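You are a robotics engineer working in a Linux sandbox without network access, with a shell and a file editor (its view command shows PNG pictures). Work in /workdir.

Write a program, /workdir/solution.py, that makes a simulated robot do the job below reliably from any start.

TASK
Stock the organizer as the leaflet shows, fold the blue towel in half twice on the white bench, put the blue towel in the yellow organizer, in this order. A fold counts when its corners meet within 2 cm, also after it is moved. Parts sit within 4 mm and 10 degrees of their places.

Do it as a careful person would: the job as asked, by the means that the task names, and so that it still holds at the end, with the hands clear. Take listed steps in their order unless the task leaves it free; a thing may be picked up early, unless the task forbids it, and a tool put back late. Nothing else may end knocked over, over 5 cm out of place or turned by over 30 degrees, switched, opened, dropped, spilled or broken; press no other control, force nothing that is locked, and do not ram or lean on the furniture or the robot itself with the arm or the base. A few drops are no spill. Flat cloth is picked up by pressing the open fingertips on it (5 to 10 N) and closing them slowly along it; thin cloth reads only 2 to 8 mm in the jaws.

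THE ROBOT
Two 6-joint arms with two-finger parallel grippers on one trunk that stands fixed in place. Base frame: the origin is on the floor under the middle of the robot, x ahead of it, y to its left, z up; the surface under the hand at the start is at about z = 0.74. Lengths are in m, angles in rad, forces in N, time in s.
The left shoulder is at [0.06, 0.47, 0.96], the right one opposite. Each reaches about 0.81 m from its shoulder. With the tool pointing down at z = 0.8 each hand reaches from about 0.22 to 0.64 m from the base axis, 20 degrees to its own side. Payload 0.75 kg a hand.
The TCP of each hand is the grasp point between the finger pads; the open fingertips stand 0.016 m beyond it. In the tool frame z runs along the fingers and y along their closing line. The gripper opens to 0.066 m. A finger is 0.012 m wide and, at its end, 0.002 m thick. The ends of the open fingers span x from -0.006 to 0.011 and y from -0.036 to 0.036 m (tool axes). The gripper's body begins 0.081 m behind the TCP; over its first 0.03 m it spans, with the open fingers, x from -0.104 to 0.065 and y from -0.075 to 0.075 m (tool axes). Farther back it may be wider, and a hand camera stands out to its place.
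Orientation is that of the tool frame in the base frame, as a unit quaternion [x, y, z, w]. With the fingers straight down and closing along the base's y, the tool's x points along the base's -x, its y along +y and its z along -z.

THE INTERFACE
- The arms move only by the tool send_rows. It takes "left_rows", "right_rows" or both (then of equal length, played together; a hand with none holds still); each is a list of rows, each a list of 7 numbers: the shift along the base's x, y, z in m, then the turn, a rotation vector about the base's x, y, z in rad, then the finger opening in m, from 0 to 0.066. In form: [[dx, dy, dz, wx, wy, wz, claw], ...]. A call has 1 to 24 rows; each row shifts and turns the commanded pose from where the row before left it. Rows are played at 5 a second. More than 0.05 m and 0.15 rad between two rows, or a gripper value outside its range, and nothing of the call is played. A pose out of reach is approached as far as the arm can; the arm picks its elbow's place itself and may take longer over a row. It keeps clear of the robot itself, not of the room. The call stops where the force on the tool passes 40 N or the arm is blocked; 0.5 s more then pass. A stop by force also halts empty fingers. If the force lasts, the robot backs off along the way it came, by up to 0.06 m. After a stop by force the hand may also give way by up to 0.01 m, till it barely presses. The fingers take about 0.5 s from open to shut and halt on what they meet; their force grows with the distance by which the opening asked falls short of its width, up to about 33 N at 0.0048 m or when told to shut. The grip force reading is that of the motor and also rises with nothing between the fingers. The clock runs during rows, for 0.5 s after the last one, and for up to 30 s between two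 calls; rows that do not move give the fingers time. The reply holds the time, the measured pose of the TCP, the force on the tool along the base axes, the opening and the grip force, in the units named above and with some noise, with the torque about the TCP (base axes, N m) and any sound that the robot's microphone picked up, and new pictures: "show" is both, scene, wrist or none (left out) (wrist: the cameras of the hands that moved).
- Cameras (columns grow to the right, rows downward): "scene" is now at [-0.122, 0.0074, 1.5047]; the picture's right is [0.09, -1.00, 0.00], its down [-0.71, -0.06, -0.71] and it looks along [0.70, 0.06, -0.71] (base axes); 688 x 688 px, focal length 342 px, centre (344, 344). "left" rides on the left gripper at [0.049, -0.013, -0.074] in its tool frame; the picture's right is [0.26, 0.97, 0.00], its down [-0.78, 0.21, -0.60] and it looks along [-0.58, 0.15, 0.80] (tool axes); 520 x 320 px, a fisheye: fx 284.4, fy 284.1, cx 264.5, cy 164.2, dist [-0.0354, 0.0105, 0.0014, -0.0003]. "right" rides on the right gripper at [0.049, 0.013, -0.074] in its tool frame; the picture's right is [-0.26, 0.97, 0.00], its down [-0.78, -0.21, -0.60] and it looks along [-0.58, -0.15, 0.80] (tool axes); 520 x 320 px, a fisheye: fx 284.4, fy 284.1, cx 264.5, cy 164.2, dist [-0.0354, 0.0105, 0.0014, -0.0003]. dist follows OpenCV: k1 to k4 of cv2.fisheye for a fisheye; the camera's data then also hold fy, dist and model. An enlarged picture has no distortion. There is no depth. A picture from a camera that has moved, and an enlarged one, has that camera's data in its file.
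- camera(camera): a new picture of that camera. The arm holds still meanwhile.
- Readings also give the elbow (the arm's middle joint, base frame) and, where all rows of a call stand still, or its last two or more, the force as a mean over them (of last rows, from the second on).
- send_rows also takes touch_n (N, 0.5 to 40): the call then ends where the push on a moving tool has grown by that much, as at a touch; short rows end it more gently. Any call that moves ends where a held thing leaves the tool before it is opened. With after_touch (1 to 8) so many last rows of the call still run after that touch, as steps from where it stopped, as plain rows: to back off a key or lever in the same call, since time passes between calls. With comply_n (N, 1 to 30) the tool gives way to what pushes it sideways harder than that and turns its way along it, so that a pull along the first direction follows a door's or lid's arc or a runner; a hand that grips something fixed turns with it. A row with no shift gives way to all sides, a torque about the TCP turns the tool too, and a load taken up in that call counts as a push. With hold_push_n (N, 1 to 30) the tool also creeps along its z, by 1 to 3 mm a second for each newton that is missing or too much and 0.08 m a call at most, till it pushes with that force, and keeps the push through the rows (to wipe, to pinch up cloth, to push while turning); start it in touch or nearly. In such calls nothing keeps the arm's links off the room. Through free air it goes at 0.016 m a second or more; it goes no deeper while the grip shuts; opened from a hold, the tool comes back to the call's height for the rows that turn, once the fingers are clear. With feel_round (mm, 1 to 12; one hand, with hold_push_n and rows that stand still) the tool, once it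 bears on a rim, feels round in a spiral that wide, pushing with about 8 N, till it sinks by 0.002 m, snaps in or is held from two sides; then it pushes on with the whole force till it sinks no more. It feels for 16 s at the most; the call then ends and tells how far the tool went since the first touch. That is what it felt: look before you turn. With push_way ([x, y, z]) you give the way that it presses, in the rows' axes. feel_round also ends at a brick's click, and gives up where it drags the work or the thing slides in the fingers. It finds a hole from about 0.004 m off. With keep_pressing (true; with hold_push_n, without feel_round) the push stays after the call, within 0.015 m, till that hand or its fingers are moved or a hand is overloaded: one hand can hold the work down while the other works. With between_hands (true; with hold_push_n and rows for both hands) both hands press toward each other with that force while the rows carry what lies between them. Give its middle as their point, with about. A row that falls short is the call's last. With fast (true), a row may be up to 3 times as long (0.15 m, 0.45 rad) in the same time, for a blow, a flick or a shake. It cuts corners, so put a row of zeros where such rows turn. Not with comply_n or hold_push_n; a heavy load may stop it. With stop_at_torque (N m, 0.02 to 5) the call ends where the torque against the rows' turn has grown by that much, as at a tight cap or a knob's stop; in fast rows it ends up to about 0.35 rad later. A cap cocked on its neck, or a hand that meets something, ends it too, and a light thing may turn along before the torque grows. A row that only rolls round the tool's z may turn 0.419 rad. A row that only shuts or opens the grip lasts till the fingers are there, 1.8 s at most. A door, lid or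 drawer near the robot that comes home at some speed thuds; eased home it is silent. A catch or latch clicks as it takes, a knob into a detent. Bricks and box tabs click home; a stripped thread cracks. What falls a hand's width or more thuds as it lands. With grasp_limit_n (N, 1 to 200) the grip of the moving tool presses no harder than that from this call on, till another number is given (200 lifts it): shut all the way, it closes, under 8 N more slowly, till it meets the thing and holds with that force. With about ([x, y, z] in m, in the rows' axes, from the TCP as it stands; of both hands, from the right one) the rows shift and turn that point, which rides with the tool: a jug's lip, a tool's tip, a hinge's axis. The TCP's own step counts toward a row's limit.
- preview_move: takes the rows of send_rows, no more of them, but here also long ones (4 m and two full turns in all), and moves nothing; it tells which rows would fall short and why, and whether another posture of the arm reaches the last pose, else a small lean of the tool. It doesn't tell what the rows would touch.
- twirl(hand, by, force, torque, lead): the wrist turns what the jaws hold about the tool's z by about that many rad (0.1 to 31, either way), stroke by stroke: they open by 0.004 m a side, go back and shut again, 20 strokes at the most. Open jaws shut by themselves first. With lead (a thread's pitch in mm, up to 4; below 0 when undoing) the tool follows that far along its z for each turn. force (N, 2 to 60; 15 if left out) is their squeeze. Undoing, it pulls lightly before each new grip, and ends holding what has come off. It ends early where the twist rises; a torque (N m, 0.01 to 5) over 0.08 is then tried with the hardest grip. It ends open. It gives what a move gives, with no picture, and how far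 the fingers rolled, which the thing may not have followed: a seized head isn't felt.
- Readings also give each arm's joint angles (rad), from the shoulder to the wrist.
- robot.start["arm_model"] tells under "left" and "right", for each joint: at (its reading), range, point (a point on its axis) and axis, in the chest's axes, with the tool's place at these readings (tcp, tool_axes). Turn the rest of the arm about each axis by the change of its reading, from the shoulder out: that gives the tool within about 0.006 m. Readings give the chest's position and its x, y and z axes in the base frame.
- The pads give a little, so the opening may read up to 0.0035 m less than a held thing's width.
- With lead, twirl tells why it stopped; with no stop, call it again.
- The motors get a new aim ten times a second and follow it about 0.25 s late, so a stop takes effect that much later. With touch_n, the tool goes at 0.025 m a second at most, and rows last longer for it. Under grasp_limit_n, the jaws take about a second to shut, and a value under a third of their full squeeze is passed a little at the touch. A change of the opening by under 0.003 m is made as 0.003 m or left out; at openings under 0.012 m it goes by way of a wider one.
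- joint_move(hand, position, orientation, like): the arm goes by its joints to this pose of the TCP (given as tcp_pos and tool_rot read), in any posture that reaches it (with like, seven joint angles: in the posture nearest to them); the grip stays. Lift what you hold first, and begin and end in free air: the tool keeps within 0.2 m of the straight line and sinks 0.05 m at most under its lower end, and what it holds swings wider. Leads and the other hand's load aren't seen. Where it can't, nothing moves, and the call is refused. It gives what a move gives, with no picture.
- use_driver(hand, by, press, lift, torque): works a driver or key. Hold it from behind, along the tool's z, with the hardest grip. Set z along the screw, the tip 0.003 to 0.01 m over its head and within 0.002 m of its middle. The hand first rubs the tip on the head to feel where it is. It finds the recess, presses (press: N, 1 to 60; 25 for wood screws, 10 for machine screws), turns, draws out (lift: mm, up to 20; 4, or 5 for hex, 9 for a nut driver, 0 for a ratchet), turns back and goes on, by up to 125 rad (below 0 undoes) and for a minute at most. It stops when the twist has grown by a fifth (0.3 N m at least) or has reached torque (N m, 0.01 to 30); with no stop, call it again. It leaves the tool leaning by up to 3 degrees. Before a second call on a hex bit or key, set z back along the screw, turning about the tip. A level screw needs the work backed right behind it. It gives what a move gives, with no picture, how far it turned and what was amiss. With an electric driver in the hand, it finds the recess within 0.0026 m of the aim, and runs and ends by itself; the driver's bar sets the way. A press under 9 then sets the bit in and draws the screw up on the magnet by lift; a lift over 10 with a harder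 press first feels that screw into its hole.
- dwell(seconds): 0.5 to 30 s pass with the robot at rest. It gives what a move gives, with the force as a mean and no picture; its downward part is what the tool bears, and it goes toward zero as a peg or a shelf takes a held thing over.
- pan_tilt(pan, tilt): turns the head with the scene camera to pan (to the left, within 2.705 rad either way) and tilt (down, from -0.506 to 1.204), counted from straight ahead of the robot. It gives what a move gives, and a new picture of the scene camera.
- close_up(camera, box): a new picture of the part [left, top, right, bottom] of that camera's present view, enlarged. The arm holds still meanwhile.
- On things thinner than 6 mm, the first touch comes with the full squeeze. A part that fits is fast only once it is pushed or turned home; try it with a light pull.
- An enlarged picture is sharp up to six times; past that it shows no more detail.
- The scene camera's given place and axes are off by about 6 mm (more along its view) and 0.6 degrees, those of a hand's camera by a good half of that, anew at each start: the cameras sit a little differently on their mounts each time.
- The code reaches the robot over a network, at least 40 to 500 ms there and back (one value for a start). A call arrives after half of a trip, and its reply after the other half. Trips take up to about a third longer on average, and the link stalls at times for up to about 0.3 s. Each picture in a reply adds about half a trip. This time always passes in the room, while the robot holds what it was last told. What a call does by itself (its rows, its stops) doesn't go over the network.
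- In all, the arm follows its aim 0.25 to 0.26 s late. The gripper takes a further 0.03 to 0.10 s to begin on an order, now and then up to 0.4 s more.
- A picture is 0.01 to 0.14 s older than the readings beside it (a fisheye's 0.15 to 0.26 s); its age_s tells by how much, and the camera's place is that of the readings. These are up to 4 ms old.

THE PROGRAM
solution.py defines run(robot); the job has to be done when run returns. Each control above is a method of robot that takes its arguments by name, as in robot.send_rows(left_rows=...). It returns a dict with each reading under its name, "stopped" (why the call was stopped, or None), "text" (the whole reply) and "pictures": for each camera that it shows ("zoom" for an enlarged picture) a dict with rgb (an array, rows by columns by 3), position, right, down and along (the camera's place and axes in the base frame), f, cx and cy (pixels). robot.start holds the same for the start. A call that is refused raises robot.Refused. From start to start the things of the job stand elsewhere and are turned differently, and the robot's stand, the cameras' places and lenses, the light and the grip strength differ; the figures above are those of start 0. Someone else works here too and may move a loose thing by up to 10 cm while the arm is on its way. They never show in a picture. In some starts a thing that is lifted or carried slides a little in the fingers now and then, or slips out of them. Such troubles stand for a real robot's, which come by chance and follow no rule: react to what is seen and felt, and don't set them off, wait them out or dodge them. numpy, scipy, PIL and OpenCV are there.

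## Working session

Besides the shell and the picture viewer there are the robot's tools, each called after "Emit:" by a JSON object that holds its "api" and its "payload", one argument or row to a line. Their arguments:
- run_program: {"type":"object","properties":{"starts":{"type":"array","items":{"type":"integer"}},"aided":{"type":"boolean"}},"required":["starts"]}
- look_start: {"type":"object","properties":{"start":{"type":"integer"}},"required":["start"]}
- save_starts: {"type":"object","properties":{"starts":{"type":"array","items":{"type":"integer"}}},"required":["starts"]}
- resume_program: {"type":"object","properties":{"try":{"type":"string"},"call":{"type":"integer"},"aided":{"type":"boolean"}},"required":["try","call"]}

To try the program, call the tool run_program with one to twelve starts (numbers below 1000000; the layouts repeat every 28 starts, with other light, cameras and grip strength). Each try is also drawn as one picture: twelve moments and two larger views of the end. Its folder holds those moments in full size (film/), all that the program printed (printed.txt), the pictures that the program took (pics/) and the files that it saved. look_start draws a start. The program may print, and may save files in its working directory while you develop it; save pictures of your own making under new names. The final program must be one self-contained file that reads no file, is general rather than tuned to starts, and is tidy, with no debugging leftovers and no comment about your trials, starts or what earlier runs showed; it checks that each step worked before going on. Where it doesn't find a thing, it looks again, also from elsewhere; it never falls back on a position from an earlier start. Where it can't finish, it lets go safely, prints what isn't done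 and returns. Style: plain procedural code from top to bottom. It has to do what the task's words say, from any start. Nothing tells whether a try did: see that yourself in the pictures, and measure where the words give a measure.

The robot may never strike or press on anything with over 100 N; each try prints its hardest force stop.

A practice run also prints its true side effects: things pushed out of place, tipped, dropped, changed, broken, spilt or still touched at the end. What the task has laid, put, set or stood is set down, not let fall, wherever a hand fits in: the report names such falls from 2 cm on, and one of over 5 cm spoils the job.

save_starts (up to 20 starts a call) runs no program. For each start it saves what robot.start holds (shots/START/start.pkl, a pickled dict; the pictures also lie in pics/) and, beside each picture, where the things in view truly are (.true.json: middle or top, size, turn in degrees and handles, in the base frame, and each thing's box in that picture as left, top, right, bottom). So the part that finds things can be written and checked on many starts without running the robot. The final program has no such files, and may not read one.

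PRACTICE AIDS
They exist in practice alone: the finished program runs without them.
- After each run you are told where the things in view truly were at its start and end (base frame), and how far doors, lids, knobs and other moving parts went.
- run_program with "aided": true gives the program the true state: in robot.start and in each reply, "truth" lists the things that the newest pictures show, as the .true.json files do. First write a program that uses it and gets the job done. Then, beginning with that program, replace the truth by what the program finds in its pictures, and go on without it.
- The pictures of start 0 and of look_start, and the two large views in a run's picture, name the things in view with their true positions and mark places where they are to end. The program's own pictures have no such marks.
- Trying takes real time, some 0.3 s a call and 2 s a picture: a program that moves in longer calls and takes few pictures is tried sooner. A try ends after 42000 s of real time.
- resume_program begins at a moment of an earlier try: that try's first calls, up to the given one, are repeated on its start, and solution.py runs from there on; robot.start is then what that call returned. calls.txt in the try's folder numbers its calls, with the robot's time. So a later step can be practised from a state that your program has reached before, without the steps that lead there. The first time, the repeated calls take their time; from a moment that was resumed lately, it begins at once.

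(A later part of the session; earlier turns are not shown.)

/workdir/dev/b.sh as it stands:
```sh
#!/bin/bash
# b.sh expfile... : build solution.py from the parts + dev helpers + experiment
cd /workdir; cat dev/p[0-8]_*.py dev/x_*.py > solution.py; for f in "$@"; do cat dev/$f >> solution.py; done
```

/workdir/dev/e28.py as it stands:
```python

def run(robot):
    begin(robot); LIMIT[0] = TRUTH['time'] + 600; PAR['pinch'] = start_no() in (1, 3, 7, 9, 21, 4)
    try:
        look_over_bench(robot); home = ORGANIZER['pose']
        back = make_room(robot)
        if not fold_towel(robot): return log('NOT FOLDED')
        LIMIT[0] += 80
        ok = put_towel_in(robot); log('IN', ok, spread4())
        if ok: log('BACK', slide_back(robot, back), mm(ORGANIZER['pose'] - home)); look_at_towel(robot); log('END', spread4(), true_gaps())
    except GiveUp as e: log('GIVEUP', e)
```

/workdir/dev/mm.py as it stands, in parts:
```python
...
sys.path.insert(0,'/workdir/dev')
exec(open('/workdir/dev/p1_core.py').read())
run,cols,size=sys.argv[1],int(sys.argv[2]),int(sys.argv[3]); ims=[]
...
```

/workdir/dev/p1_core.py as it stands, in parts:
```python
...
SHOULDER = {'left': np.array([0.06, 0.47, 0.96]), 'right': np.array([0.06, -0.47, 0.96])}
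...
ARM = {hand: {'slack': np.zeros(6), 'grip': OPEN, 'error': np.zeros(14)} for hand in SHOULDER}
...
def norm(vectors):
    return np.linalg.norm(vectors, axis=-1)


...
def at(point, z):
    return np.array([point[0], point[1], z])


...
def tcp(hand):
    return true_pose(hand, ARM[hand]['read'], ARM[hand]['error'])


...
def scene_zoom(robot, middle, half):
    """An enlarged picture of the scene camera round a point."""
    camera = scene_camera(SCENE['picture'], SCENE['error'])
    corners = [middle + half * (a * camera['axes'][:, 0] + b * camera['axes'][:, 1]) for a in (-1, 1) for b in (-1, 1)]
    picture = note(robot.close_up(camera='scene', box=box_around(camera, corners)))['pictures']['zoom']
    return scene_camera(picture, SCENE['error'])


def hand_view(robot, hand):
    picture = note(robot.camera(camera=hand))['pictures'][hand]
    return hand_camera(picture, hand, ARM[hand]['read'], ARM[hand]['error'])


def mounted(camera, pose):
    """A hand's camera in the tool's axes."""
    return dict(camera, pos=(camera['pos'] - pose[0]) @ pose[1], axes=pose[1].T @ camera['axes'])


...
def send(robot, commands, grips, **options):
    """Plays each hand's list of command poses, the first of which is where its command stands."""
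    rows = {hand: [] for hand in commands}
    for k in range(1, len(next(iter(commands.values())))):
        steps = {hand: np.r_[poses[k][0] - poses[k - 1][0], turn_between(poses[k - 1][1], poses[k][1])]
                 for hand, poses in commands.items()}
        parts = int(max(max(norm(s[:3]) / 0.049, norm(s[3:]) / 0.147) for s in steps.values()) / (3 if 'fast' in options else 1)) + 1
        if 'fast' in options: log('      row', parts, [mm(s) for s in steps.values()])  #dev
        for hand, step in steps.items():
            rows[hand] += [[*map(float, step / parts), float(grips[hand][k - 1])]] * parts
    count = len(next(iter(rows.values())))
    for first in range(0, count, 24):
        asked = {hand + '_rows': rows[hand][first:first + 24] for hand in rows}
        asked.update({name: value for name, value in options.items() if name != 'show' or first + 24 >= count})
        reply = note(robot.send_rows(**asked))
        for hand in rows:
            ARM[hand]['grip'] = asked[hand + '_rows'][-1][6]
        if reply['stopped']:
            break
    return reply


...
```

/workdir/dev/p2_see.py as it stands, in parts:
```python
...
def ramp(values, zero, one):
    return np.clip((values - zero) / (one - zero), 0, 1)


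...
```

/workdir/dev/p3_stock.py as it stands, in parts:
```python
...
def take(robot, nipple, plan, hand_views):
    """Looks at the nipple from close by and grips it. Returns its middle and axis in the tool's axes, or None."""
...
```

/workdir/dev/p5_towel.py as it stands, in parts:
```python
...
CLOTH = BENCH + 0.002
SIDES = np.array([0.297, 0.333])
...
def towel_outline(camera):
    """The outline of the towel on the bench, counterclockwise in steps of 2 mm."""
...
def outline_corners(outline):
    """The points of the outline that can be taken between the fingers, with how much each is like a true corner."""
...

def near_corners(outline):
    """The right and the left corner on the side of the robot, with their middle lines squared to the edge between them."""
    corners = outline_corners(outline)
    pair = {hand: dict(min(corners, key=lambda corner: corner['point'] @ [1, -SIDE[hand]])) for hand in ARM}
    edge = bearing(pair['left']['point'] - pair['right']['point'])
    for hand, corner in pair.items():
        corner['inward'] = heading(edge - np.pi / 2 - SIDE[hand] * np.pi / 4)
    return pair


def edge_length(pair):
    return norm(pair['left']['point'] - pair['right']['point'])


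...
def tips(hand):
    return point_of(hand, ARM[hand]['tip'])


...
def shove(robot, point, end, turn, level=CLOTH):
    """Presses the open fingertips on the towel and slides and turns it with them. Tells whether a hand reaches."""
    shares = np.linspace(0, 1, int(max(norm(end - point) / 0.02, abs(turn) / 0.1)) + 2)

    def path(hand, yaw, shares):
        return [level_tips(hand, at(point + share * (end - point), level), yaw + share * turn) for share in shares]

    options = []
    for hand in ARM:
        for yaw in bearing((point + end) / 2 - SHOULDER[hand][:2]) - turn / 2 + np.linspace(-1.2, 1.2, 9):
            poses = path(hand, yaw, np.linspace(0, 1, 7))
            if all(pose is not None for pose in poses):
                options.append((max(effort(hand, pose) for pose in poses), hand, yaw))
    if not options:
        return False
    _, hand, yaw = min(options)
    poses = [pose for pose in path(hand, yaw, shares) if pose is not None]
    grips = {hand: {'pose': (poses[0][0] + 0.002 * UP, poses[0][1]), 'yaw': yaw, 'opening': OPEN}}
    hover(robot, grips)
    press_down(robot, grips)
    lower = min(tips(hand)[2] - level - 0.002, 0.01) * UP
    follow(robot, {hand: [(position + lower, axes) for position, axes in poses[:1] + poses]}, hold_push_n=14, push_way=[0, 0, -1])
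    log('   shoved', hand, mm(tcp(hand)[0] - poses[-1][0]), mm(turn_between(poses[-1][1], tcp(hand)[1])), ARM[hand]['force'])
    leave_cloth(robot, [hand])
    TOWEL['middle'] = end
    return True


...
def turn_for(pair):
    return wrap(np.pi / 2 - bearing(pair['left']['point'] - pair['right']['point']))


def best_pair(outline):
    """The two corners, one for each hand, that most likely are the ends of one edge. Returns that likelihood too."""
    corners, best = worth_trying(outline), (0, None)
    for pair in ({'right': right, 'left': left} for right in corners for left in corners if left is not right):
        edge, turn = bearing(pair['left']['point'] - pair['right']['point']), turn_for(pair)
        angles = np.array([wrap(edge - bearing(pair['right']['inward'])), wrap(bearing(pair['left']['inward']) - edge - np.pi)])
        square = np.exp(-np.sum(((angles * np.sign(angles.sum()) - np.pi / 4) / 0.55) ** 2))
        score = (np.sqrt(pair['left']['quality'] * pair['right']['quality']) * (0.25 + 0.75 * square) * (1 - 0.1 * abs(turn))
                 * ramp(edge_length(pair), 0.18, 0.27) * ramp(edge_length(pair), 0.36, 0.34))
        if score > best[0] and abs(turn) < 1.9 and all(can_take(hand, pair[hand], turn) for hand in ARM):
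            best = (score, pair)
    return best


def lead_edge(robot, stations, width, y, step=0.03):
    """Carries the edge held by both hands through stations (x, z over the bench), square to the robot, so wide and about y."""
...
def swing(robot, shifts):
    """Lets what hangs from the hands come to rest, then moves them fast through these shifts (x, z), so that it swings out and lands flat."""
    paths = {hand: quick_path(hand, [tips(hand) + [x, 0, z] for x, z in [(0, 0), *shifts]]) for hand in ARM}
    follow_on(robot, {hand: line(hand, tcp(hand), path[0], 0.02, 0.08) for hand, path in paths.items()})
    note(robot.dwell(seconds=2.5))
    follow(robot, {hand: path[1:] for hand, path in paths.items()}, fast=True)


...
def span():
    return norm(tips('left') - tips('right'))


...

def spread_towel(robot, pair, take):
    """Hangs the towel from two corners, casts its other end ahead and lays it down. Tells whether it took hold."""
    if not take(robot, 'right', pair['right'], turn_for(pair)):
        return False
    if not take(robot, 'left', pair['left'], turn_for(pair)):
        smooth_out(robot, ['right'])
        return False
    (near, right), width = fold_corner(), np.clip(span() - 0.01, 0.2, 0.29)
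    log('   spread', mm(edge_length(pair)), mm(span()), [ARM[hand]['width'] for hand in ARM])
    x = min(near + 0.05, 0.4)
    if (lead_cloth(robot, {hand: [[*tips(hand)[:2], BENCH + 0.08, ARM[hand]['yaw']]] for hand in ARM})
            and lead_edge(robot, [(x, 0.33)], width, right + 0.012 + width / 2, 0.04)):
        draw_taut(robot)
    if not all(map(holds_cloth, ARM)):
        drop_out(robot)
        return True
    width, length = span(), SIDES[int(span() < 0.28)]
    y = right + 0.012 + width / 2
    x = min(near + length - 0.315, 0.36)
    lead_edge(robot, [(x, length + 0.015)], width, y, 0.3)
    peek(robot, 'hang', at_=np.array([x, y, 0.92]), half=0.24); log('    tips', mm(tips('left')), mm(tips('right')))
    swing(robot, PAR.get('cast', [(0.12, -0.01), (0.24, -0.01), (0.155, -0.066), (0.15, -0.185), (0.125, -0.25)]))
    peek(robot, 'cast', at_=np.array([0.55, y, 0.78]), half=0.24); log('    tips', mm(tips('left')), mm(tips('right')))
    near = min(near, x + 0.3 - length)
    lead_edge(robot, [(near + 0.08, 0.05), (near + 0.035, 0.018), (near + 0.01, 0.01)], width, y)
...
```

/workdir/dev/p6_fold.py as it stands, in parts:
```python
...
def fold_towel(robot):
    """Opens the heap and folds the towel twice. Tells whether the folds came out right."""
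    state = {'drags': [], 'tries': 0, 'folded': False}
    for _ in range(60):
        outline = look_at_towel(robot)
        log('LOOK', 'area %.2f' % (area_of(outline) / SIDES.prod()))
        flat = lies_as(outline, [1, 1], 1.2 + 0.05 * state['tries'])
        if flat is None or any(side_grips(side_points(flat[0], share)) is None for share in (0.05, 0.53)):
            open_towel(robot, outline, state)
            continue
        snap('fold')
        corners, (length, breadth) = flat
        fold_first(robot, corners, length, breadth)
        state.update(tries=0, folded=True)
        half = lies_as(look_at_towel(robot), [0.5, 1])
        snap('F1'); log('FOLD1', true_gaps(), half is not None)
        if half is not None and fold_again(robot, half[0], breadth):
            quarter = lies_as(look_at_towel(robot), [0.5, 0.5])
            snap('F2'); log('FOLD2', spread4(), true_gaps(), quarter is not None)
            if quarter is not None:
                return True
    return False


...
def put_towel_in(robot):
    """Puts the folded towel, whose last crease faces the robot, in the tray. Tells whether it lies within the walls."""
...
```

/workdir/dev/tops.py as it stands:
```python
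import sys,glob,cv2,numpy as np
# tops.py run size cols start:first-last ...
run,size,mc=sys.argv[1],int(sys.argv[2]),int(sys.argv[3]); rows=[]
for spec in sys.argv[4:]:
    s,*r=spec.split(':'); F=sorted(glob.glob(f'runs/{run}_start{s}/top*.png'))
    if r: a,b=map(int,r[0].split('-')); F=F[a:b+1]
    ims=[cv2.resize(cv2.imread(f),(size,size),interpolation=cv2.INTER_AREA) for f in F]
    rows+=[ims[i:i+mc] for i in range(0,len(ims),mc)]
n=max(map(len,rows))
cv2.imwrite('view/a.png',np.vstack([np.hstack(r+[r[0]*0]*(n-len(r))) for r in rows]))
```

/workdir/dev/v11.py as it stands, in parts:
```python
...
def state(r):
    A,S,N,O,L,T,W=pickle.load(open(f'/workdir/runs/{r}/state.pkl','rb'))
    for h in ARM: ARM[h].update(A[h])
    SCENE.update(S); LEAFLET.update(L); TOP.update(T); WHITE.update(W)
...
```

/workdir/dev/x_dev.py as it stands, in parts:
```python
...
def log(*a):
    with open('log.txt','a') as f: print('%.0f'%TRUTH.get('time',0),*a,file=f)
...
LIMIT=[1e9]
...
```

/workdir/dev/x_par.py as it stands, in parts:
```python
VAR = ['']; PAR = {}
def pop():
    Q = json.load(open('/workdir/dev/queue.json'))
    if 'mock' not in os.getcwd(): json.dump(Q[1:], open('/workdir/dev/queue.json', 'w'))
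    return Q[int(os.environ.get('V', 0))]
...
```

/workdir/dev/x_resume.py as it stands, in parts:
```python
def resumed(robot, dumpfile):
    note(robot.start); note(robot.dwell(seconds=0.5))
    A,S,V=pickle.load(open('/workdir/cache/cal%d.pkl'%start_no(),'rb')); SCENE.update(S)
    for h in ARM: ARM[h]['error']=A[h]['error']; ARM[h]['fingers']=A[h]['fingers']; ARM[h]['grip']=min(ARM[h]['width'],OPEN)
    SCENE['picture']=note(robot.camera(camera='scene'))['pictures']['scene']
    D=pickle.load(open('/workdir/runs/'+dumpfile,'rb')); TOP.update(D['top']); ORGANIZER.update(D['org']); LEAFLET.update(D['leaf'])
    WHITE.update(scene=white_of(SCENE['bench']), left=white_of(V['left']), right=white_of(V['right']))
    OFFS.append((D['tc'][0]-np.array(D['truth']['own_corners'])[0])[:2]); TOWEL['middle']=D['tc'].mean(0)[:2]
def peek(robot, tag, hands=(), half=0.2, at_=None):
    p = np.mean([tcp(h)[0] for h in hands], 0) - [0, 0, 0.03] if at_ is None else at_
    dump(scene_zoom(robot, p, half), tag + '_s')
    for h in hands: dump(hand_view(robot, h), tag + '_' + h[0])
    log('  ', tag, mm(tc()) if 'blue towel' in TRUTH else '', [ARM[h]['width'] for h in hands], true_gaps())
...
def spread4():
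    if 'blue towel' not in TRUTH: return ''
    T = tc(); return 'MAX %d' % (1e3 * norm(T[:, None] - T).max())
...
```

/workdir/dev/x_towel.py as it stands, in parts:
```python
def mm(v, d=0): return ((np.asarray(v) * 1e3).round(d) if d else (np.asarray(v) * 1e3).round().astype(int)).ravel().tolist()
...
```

```bash
cd /workdir; cut -c1-170 runs/078_start0/log.txt | grep -v "down\|part"; python3 dev/mm.py 078 3 400 0:hang_s:0 0:cast_s:0 0:0 0:hang_s:1 0:cast_s:1 0:1; grep -A1 dwell runs/078_start0/calls.txt | tail -5
```

```text
281 VARIANT a:way=1
281    fit [1, 1] ([295, 315, 293, 312], [7, 1, 2, 1], [2], [286, 10])
281    pinch right effort 0.06 c1[-1,-2,-1]
297     closed ('right', 0.002, 'c1[-26,-19,4]')
297    pinch left effort 0.00 c0[-17,-21,2]
307     closed ('left', 0.002, 'c0[-20,16,13]')
307    spread [290] [226] [0.002, 0.002]
316    hang [301, 276, 1101, 291, 5, 1078, 276, 9, 787, 315, 299, 806] [] 
316     tips [319, 256, 1087] [316, 21, 1083]
316     quick left 0.01982317866168279 [0.16 0.32 0.56 0.24 0.08 0.  ] [1.07 1.21 1.   0.87 0.56]
316     quick right 0.01851642019618258 [0.68 0.8  1.04 0.76 0.6  0.48] [0.85 1.23 0.95 0.8  0.45]
322       row 1 [[123, -1, -17, -52, -133, -6], [117, 11, -29, 9, -149, -34]]
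322       row 1 [[115, -1, -1, -70, -234, -3], [114, 3, -3, 111, -233, -37]]
322       row 1 [[-87, 1, -42, 107, 286, 3], [-85, -4, -35, -143, 224, 26]]
322       row 1 [[-2, -2, -132, 88, 170, -6], [-3, 3, -143, -153, 124, 5]]
322       row 1 [[-25, 0, -64, 38, 71, -4], [-24, -1, -65, -90, 86, 3]]
324    cast [428, 271, 845, 420, 3, 824, 633, -12, 741, 676, 276, 741] [] 
324     tips [447, 252, 833] [446, 17, 832]
334 TOP 0 laid 0.99 [263, 280, 750, 259, -8, 741, 574, -30, 741, 597, 265, 741]
334    fit [1, 1] ([291, 319, 294, 333], [4, 5, 3, 3], [3], [258, -9])
334 False
338    nip right seen [-10, -5] effort 0.69 c2[11,4,-1]
344     closed ('right', 0.0, 'c2[16,-4,-2]')
351    nip right seen [8, -11] effort 0.56 c2[13,3,-1]
362     closed ('right', 0.002, 'c2[8,8,-2]')
366    nip left seen [11, -21] effort 0.11 c3[8,-3,-1]
377     closed ('left', 0.0025, 'c3[7,-7,1]')
377    spread [291] [271] [0.0025, 0.002]
388    hang [253, 320, 744, 287, 39, 750, 283, 18, 1043, 291, 303, 1053] [] 
388     tips [282, 311, 1054] [286, 21, 1053]
388     quick left 0.023024809167316418 [0.08 0.24 0.48 0.2  0.04 0.  ] [1.14 1.25 1.01 1.1  0.86]
388     quick right 0.014769745032883428 [0.6  0.72 0.92 0.68 0.56 0.48] [0.9  1.03 0.92 0.82 0.44]
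393       row 1 [[122, -4, -15, -55, -132, -18], [117, 7, -29, 22, -154, -20]]
393       row 1 [[115, 0, 0, -60, -236, -7], [114, 2, -2, 89, -202, -33]]
393       row 1 [[-86, 0, -47, 76, 257, 2], [-85, -3, -36, -120, 193, 24]]
393       row 1 [[-3, -1, -130, 72, 174, -6], [-4, 3, -143, -125, 97, 8]]
393       row 1 [[-26, 0, -65, 14, 38, -6], [-25, -1, -65, -56, 60, 7]]
395    cast [498, 328, 744, 482, 38, 741, 408, 19, 788, 418, 303, 801] [] 
395     tips [410, 310, 805] [411, 18, 803]
398   STOP row 7 (right hand): the held thing left the tool; the commanded pose is [-7.3, 3.6, 1.7] [-5.2, -11.7, -0.9]
412 TOP 1 laid 0.72 [453, 342, 743, 482, 48, 741, 338, 34, 744, 304, 309, 743]
412    fit [1, 1] ([295, 229, 297, 234], [3, 2, 1, 3], [1], [321, 29])
412 False
159 321.6 s dwell
160 323.6 s send_rows
--
196 393.3 s dwell
197 395.1 s send_rows
```

View /workdir/view/a.png

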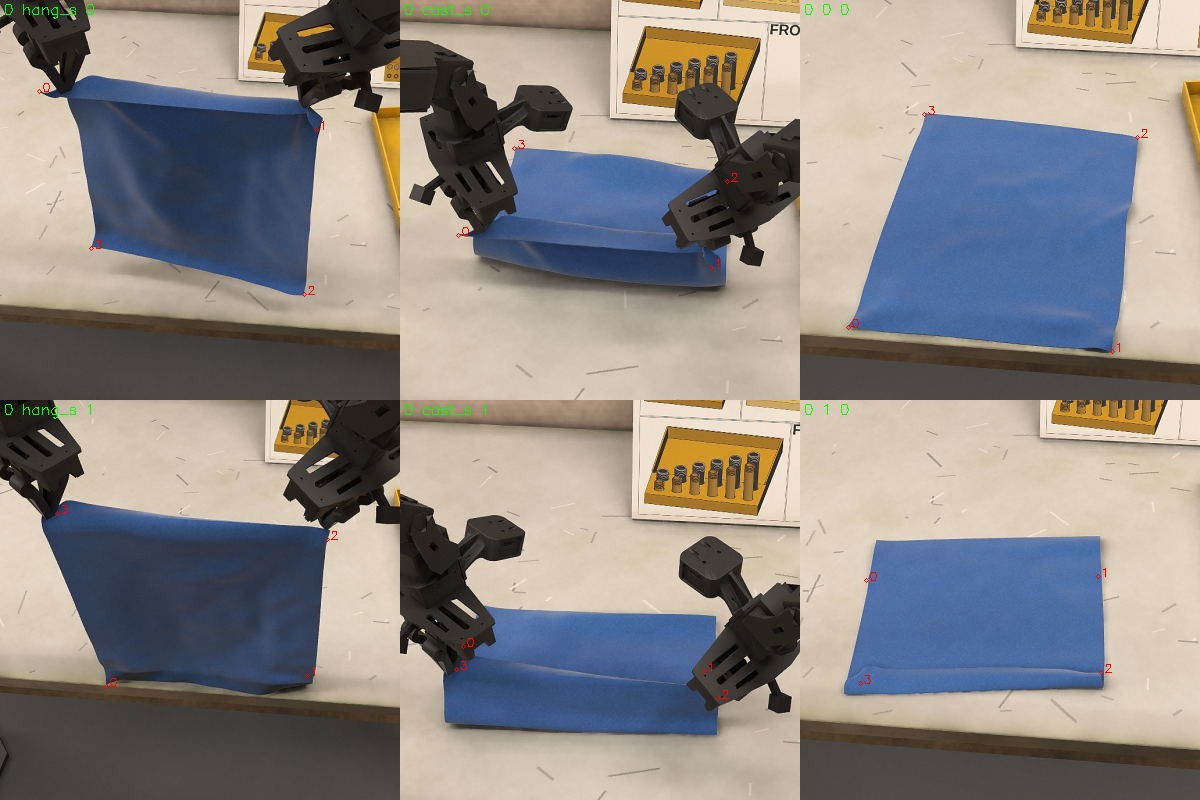

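```bash
cd /workdir; python3 - <<'E'
s=open('dev/p5_towel.py').read()
a=s.index("def near_corners("); b=s.index("def edge_length")
s=s[:a]+s[b:]
a=s.index("    width, length = span(), SIDES[int"); b=s.index("    for hand in ARM:\n        ARM[hand]['inner'] = abs")
s=s[:a]+'''    width, length = span(), SIDES[int(span() < 0.302)]
    x, y = min(near + length - 0.325, np.sqrt(0.735 ** 2 - (right + 0.482) ** 2) - 0.18), right + 0.012 + width / 2
    lead_edge(robot, [(x, length + 0.015)], width, y, 0.3)
    peek(robot, 'hang', at_=np.array([x, y, 0.92]), half=0.24); log('    tips', mm(tips('left')), mm(tips('right')))
    swing(robot, [(0.12, -0.01), (0.24, -0.01), (0.155, -0.066), (0.15, -0.185), (0.125, -0.25 * length / SIDES[1])])
    peek(robot, 'cast', at_=np.array([0.55, y, 0.78]), half=0.24)
    near = x + 0.31 - length + np.mean([0.008 if ARM[hand]['inner'] else 0.03 for hand in ARM])
    lead_edge(robot, [(near + 0.07, 0.05), (near + 0.025, 0.018), (near, 0.01)], width, y)
'''+s[b:]
open('dev/p5_towel.py','w').write(s)
s=open('dev/p1_core.py').read()
s=s.replace("        if 'fast' in options: log('      row', parts, [mm(s) for s in steps.values()])  #dev\n","        if 'fast' in options and parts > 1: log('      SPLIT row', parts, [mm(s) for s in steps.values()])  #dev\n")
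open('dev/p1_core.py','w').write(s)
E
grep -n near_corners dev/p*.py dev/x_*.py dev/t27.py dev/e28.py; dev/b.sh t27.py; for e in 0.255 0.355; do E=$e S=0 python3 dev/mock.py 0 2>&1 | tail -3; grep -i "quick\|split\|out of" /tmp/mock/999_start0/log.txt | cut -c1-150; done
```

```text
mock ok: calls 131 sim s 221 pics 29
29     quick left 0.024958804716191347 [0.04 0.2  0.44 0.16 0.   0.  ] [1.19 1.3  1.01 1.13 0.75]
29     quick right 0.013169167693132906 [0.48 0.6  0.8  0.56 0.44 0.36] [0.93 0.97 0.81 0.89 0.26]
82     quick left 0.025281545820675957 [0.04 0.2  0.44 0.16 0.   0.  ] [1.21 1.31 1.02 1.14 0.75]
82     quick right 0.013371738691869832 [0.52 0.64 0.84 0.6  0.48 0.4 ] [0.92 0.98 0.81 0.9  0.26]
115     quick left 0.01911584079168011 [0.2  0.   0.   0.04 0.08] [1.08 1.14 1.36 0.46]
115     quick right 0.014420954933931127 [0.5  0.33 0.35 0.41 0.47] [1.27 0.79 0.98 0.54]
mock ok: calls 130 sim s 221 pics 29
30     quick left 0.02157030107239604 [0.   0.24 0.52 0.2  0.04 0.  ] [1.21 1.29 0.98 0.95 0.63]
30     quick right 0.022572970423001503 [0.52 0.68 0.96 0.68 0.56 0.48] [0.91 1.4  0.99 0.88 0.19]
81     quick left 0.020941037242317988 [0.   0.24 0.52 0.2  0.04 0.  ] [1.19 1.27 0.99 0.94 0.63]
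81     quick right 0.02315944205273294 [0.56 0.72 1.   0.72 0.6  0.52] [0.93 1.39 1.02 0.85 0.2 ]
115     quick left 0.012003329443907808 [0.28 0.   0.   0.08 0.12] [1.16 1.   1.13 0.48]
115     quick right 0.037212799693386575 [0.8  0.57 0.63 0.73 0.8 ] [1.61 0.9  1.17 0.69]
```

```bash
cd /workdir; grep -n "close_up" runs/078_start0/calls.txt | sed -n 1,30p | tr '\n' ';'; cat > dev/e39.py <<'E'

def run(robot):
    v = VAR[0] = pop(); resumed(robot, v.split(':')[0]); log('VARIANT', v); PAR.update(eval('dict(%s)' % v.split(':')[1]))
    for h in ARM: ARM[h]['camera'] = mounted(hand_view(robot, h), tcp(h))
    LIMIT[0] = TRUTH['time'] + PAR.get('limit', 200)
    try:
        if fold_towel(robot) and PAR.get('put'): log('IN', put_towel_in(robot), spread4())
    except GiveUp as e: log('GIVEUP', e)
E
echo '["078_start0/top00.pkl:limit=170"]' > dev/queue.json; dev/b.sh e39.py
```

```text
5:5 6.8 s close_up;6:6 7.2 s close_up;7:7 7.7 s close_up;12:12 25.6 s close_up;17:17 40.1 s close_up;22:22 55.7 s close_up;23:23 57.2 s close_up;35:35 87.2 s close_up;36:36 87.9 s close_up;50:50 126.9 s close_up;52:52 130.3 s close_up;54:54 132.0 s close_up;56:56 133.8 s close_up;61:61 142.4 s close_up;66:66 145.4 s close_up;82:82 183.3 s close_up;85:85 188.8 s close_up;94:94 204.3 s close_up;122:122 257.8 s close_up;125:125 263.3 s close_up;134:134 279.3 s close_up;139:139 282.6 s close_up;157:157 316.7 s close_up;161:161 323.9 s close_up;167:167 334.3 s close_up;194:194 388.3 s close_up;198:198 395.4 s close_up;209:209 412.1 s close_up;
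```

Emit:
{"api": "resume_program", "payload": {
  "try": "078_start0",
  "call": 167,
  "aided": true
}}

```text
start 0: the program ran to its end; ended at 511 s after 91 calls; force stops 0; side effects: shop towel is still touched; picture: runs/079_start0/film.png
truly, at the start (base frame, m): yellow organizer middle [0.462, 0.026, 0.755], turned -81.0 degrees; brass pipe nipple middle [0.318, -0.196, 0.759], turned -177.0 degrees; brass pipe nipple middle [0.632, -0.241, 0.765], turned 127.0 degrees; brass pipe nipple middle [0.553, -0.187, 0.772], turned 106.0 degrees; brass pipe nipple middle [0.576, -0.286, 0.778], turned -31.0 degrees; brass pipe nipple middle [0.661, -0.173, 0.784], turned -54.0 degrees; brass pipe nipple middle [0.438, -0.279, 0.791], turned -87.0 degrees; black pipe nipple middle [0.552, -0.35, 0.759], turned -84.0 degrees; black pipe nipple middle [0.343, -0.355, 0.765], turned -179.0 degrees; black pipe nipple middle [0.451, -0.177, 0.772], turned -65.0 degrees; black pipe nipple middle [0.296, -0.277, 0.778], turned 66.0 degrees; black pipe nipple middle [0.35, -0.257, 0.784], turned 119.0 degrees; black pipe nipple middle [0.504, -0.215, 0.791], turned 176.0 degrees; blue towel middle [0.475, 0.37, 0.755], its own corners [[0.439, 0.372, 0.741], [0.402, 0.289, 0.764], [0.508, 0.244, 0.741], [0.585, 0.468, 0.741]], 36% lying open; white bench top [0.595, 0.215, 0.74], turned -90.0 degrees; yellow organizer top [0.516, 0.034, 0.744], turned -81.0 degrees
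truly, at the end (base frame, m): yellow organizer middle [0.509, -0.238, 0.755], turned -81.0 degrees; brass pipe nipple middle [0.318, -0.196, 0.759], turned -177.0 degrees; brass pipe nipple middle [0.654, -0.355, 0.765], turned 128.0 degrees; brass pipe nipple middle [0.58, -0.367, 0.772], turned 111.0 degrees; brass pipe nipple middle [0.601, -0.364, 0.778], turned -8.0 degrees; brass pipe nipple middle [0.694, -0.348, 0.784], turned -63.0 degrees; black pipe nipple middle [0.557, -0.373, 0.759], turned -83.0 degrees; black pipe nipple middle [0.341, -0.359, 0.765], turned 176.0 degrees; black pipe nipple middle [0.296, -0.277, 0.778], turned 66.0 degrees; black pipe nipple middle [0.532, -0.378, 0.791], turned 171.0 degrees; blue towel middle [0.373, 0.17, 0.742], its own corners [[0.468, 0.372, 0.741], [0.564, 0.101, 0.753], [0.275, 0.011, 0.758], [0.311, 0.225, 0.742]], 89% lying open; white bench top [0.595, 0.215, 0.74], turned -90.0 degrees; yellow organizer top [0.564, -0.229, 0.744], turned -81.0 degrees
```

```bash
cd /workdir; cut -c1-190 runs/079_start0/log.txt | grep -v "down\|part\|quick"; python3 dev/tops.py 079 330 4 0
```

```text
336 VARIANT 078_start0/top00.pkl:limit=170
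336 LOOK area 0.96
336    fit [1, 1] ([291, 319, 294, 333], [4, 5, 3, 3], [3], [258, -9])
336 TOP 0 pair 0.93 0.99 [262, 280, 750, 258, -8, 741, 573, -30, 741, 596, 265, 741]
342    nip right seen [-11, -5] effort 0.69 c2[12,4,-1]
348     closed ('right', 0.0, 'c2[15,-7,-2]')
355    nip right seen [21, -10] effort 0.56 c2[0,0,-1]
366     closed ('right', 0.0025, 'c2[-2,1,-2]')
370    nip: not seen left False
370    pinch left effort 0.10 c3[23,-30,-1]
386     closed ('left', 0.0, 'c3[30,-1,0]')
391    pinch left effort 0.04 c3[22,-26,-1]
405     closed ('left', 0.0022, 'c3[35,-7,-4]')
405    spread [291] [265] [0.0022, 0.0027]
414    hang [272, 375, 848, 307, 99, 778, 312, 18, 1088, 327, 285, 1058] [] 
414     tips [309, 296, 1087] [312, 21, 1088]
420    cast [591, 315, 757, 575, 119, 741, 435, 20, 831, 454, 288, 809] [] 
435 LOOK area 0.86
435    fit [1, 1] ([293, 349, 306, 249], [26, 29, 14, 1], [36], [289, -1])
435 TOP 1 pair 0.39 0.88 [505, 404, 741, 555, 143, 741, 308, 10, 754, 345, 270, 743]
439    nip right seen [-4, -1] effort 0.00 c2[0,-4,12]
450     closed ('right', 0.002, 'c2[-7,0,18]')
455    nip left seen [-14, -17] effort 0.00 c3[60,-42,0]
461     closed ('left', 0.0018, 'c3[46,-31,-8]')
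461    spread [295] [265] [0.0018, 0.002]
473    hang [265, 386, 838, 244, 106, 790, 274, 15, 1067, 286, 267, 1021] [] 
473     tips [274, 329, 1054] [278, 21, 1048]
480    cast [538, 390, 741, 598, 110, 750, 397, 14, 852, 406, 267, 800] [] 
496 LOOK area 0.88
496    fit [1, 1] ([296, 358, 307, 252], [27, 6, 16, 5], [37], [258, -18])
496 TOP 2 pair 0.61 0.91 [491, 383, 741, 581, 112, 753, 284, -12, 748, 334, 245, 742]
501    nip right seen [-2, 2] effort 0.00 c2[0,-6,6]
511 GIVEUP time limit
```

View /workdir/view/a.png

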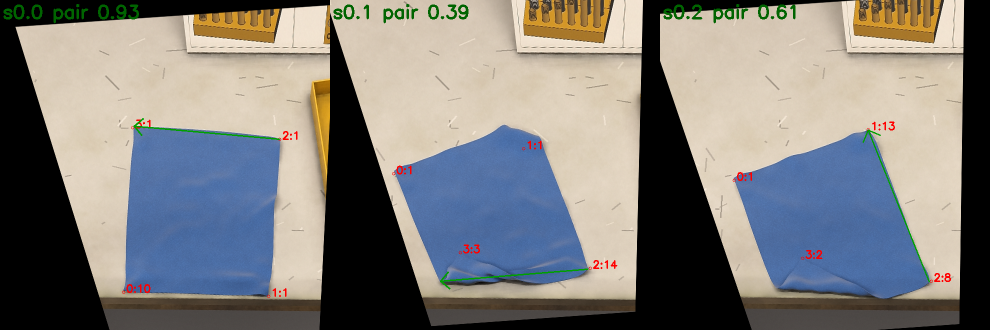

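```bash
cd /workdir; python3 - <<'E'
s=open('dev/p5_towel.py').read()
s=s.replace("""                 * ramp(edge_length(pair), 0.18, 0.27) * ramp(edge_length(pair), 0.36, 0.34))""",
"""                 * ramp(edge_length(pair), 0.18, 0.27) * ramp(edge_length(pair), 0.36, 0.34)
                 * np.prod([ramp(norm(pair[hand]['point'] - SHOULDER[hand][:2]), 0.95, 0.58) for hand in ARM]))""")
s=s.replace("""def spread_towel(robot, pair, take):""","""def corner_again(robot, corner):
    \"\"\"The corner as it lies now that the towel may have been shifted.\"\"\"
    outline = towel_outline(scene_zoom(robot, at(corner['point'], CLOTH), 0.25))
    alike = [other for other in (outline_corners(outline) if outline is not None else [])
             if other['inward'] @ corner['inward'] > 0.7 and norm(other['point'] - corner['point']) < 0.07]
    return min(alike, key=lambda other: norm(other['point'] - corner['point']), default=corner)


def spread_towel(robot, pair, take):""")
s=s.replace("""    if not take(robot, 'left', pair['left'], turn_for(pair)):""","""    if not take(robot, 'left', corner_again(robot, pair['left']), turn_for(pair)):""")
open('dev/p5_towel.py','w').write(s)
s=open('dev/p6_fold.py').read()
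s=s.replace("1.2 + 0.05 * state['tries']","1.6")
open('dev/p6_fold.py','w').write(s)
E
grep -n "def ramp" -A3 dev/p*.py; dev/b.sh t27.py; E=0.255 S=0 python3 dev/mock.py 0 2>&1 | tail -3; dev/b.sh e28.py
```

```text
dev/p2_see.py:47:def ramp(values, zero, one):
dev/p2_see.py-48-    return np.clip((values - zero) / (one - zero), 0, 1)
dev/p2_see.py-49-
dev/p2_see.py-50-
mock ok: calls 133 sim s 221 pics 31
```

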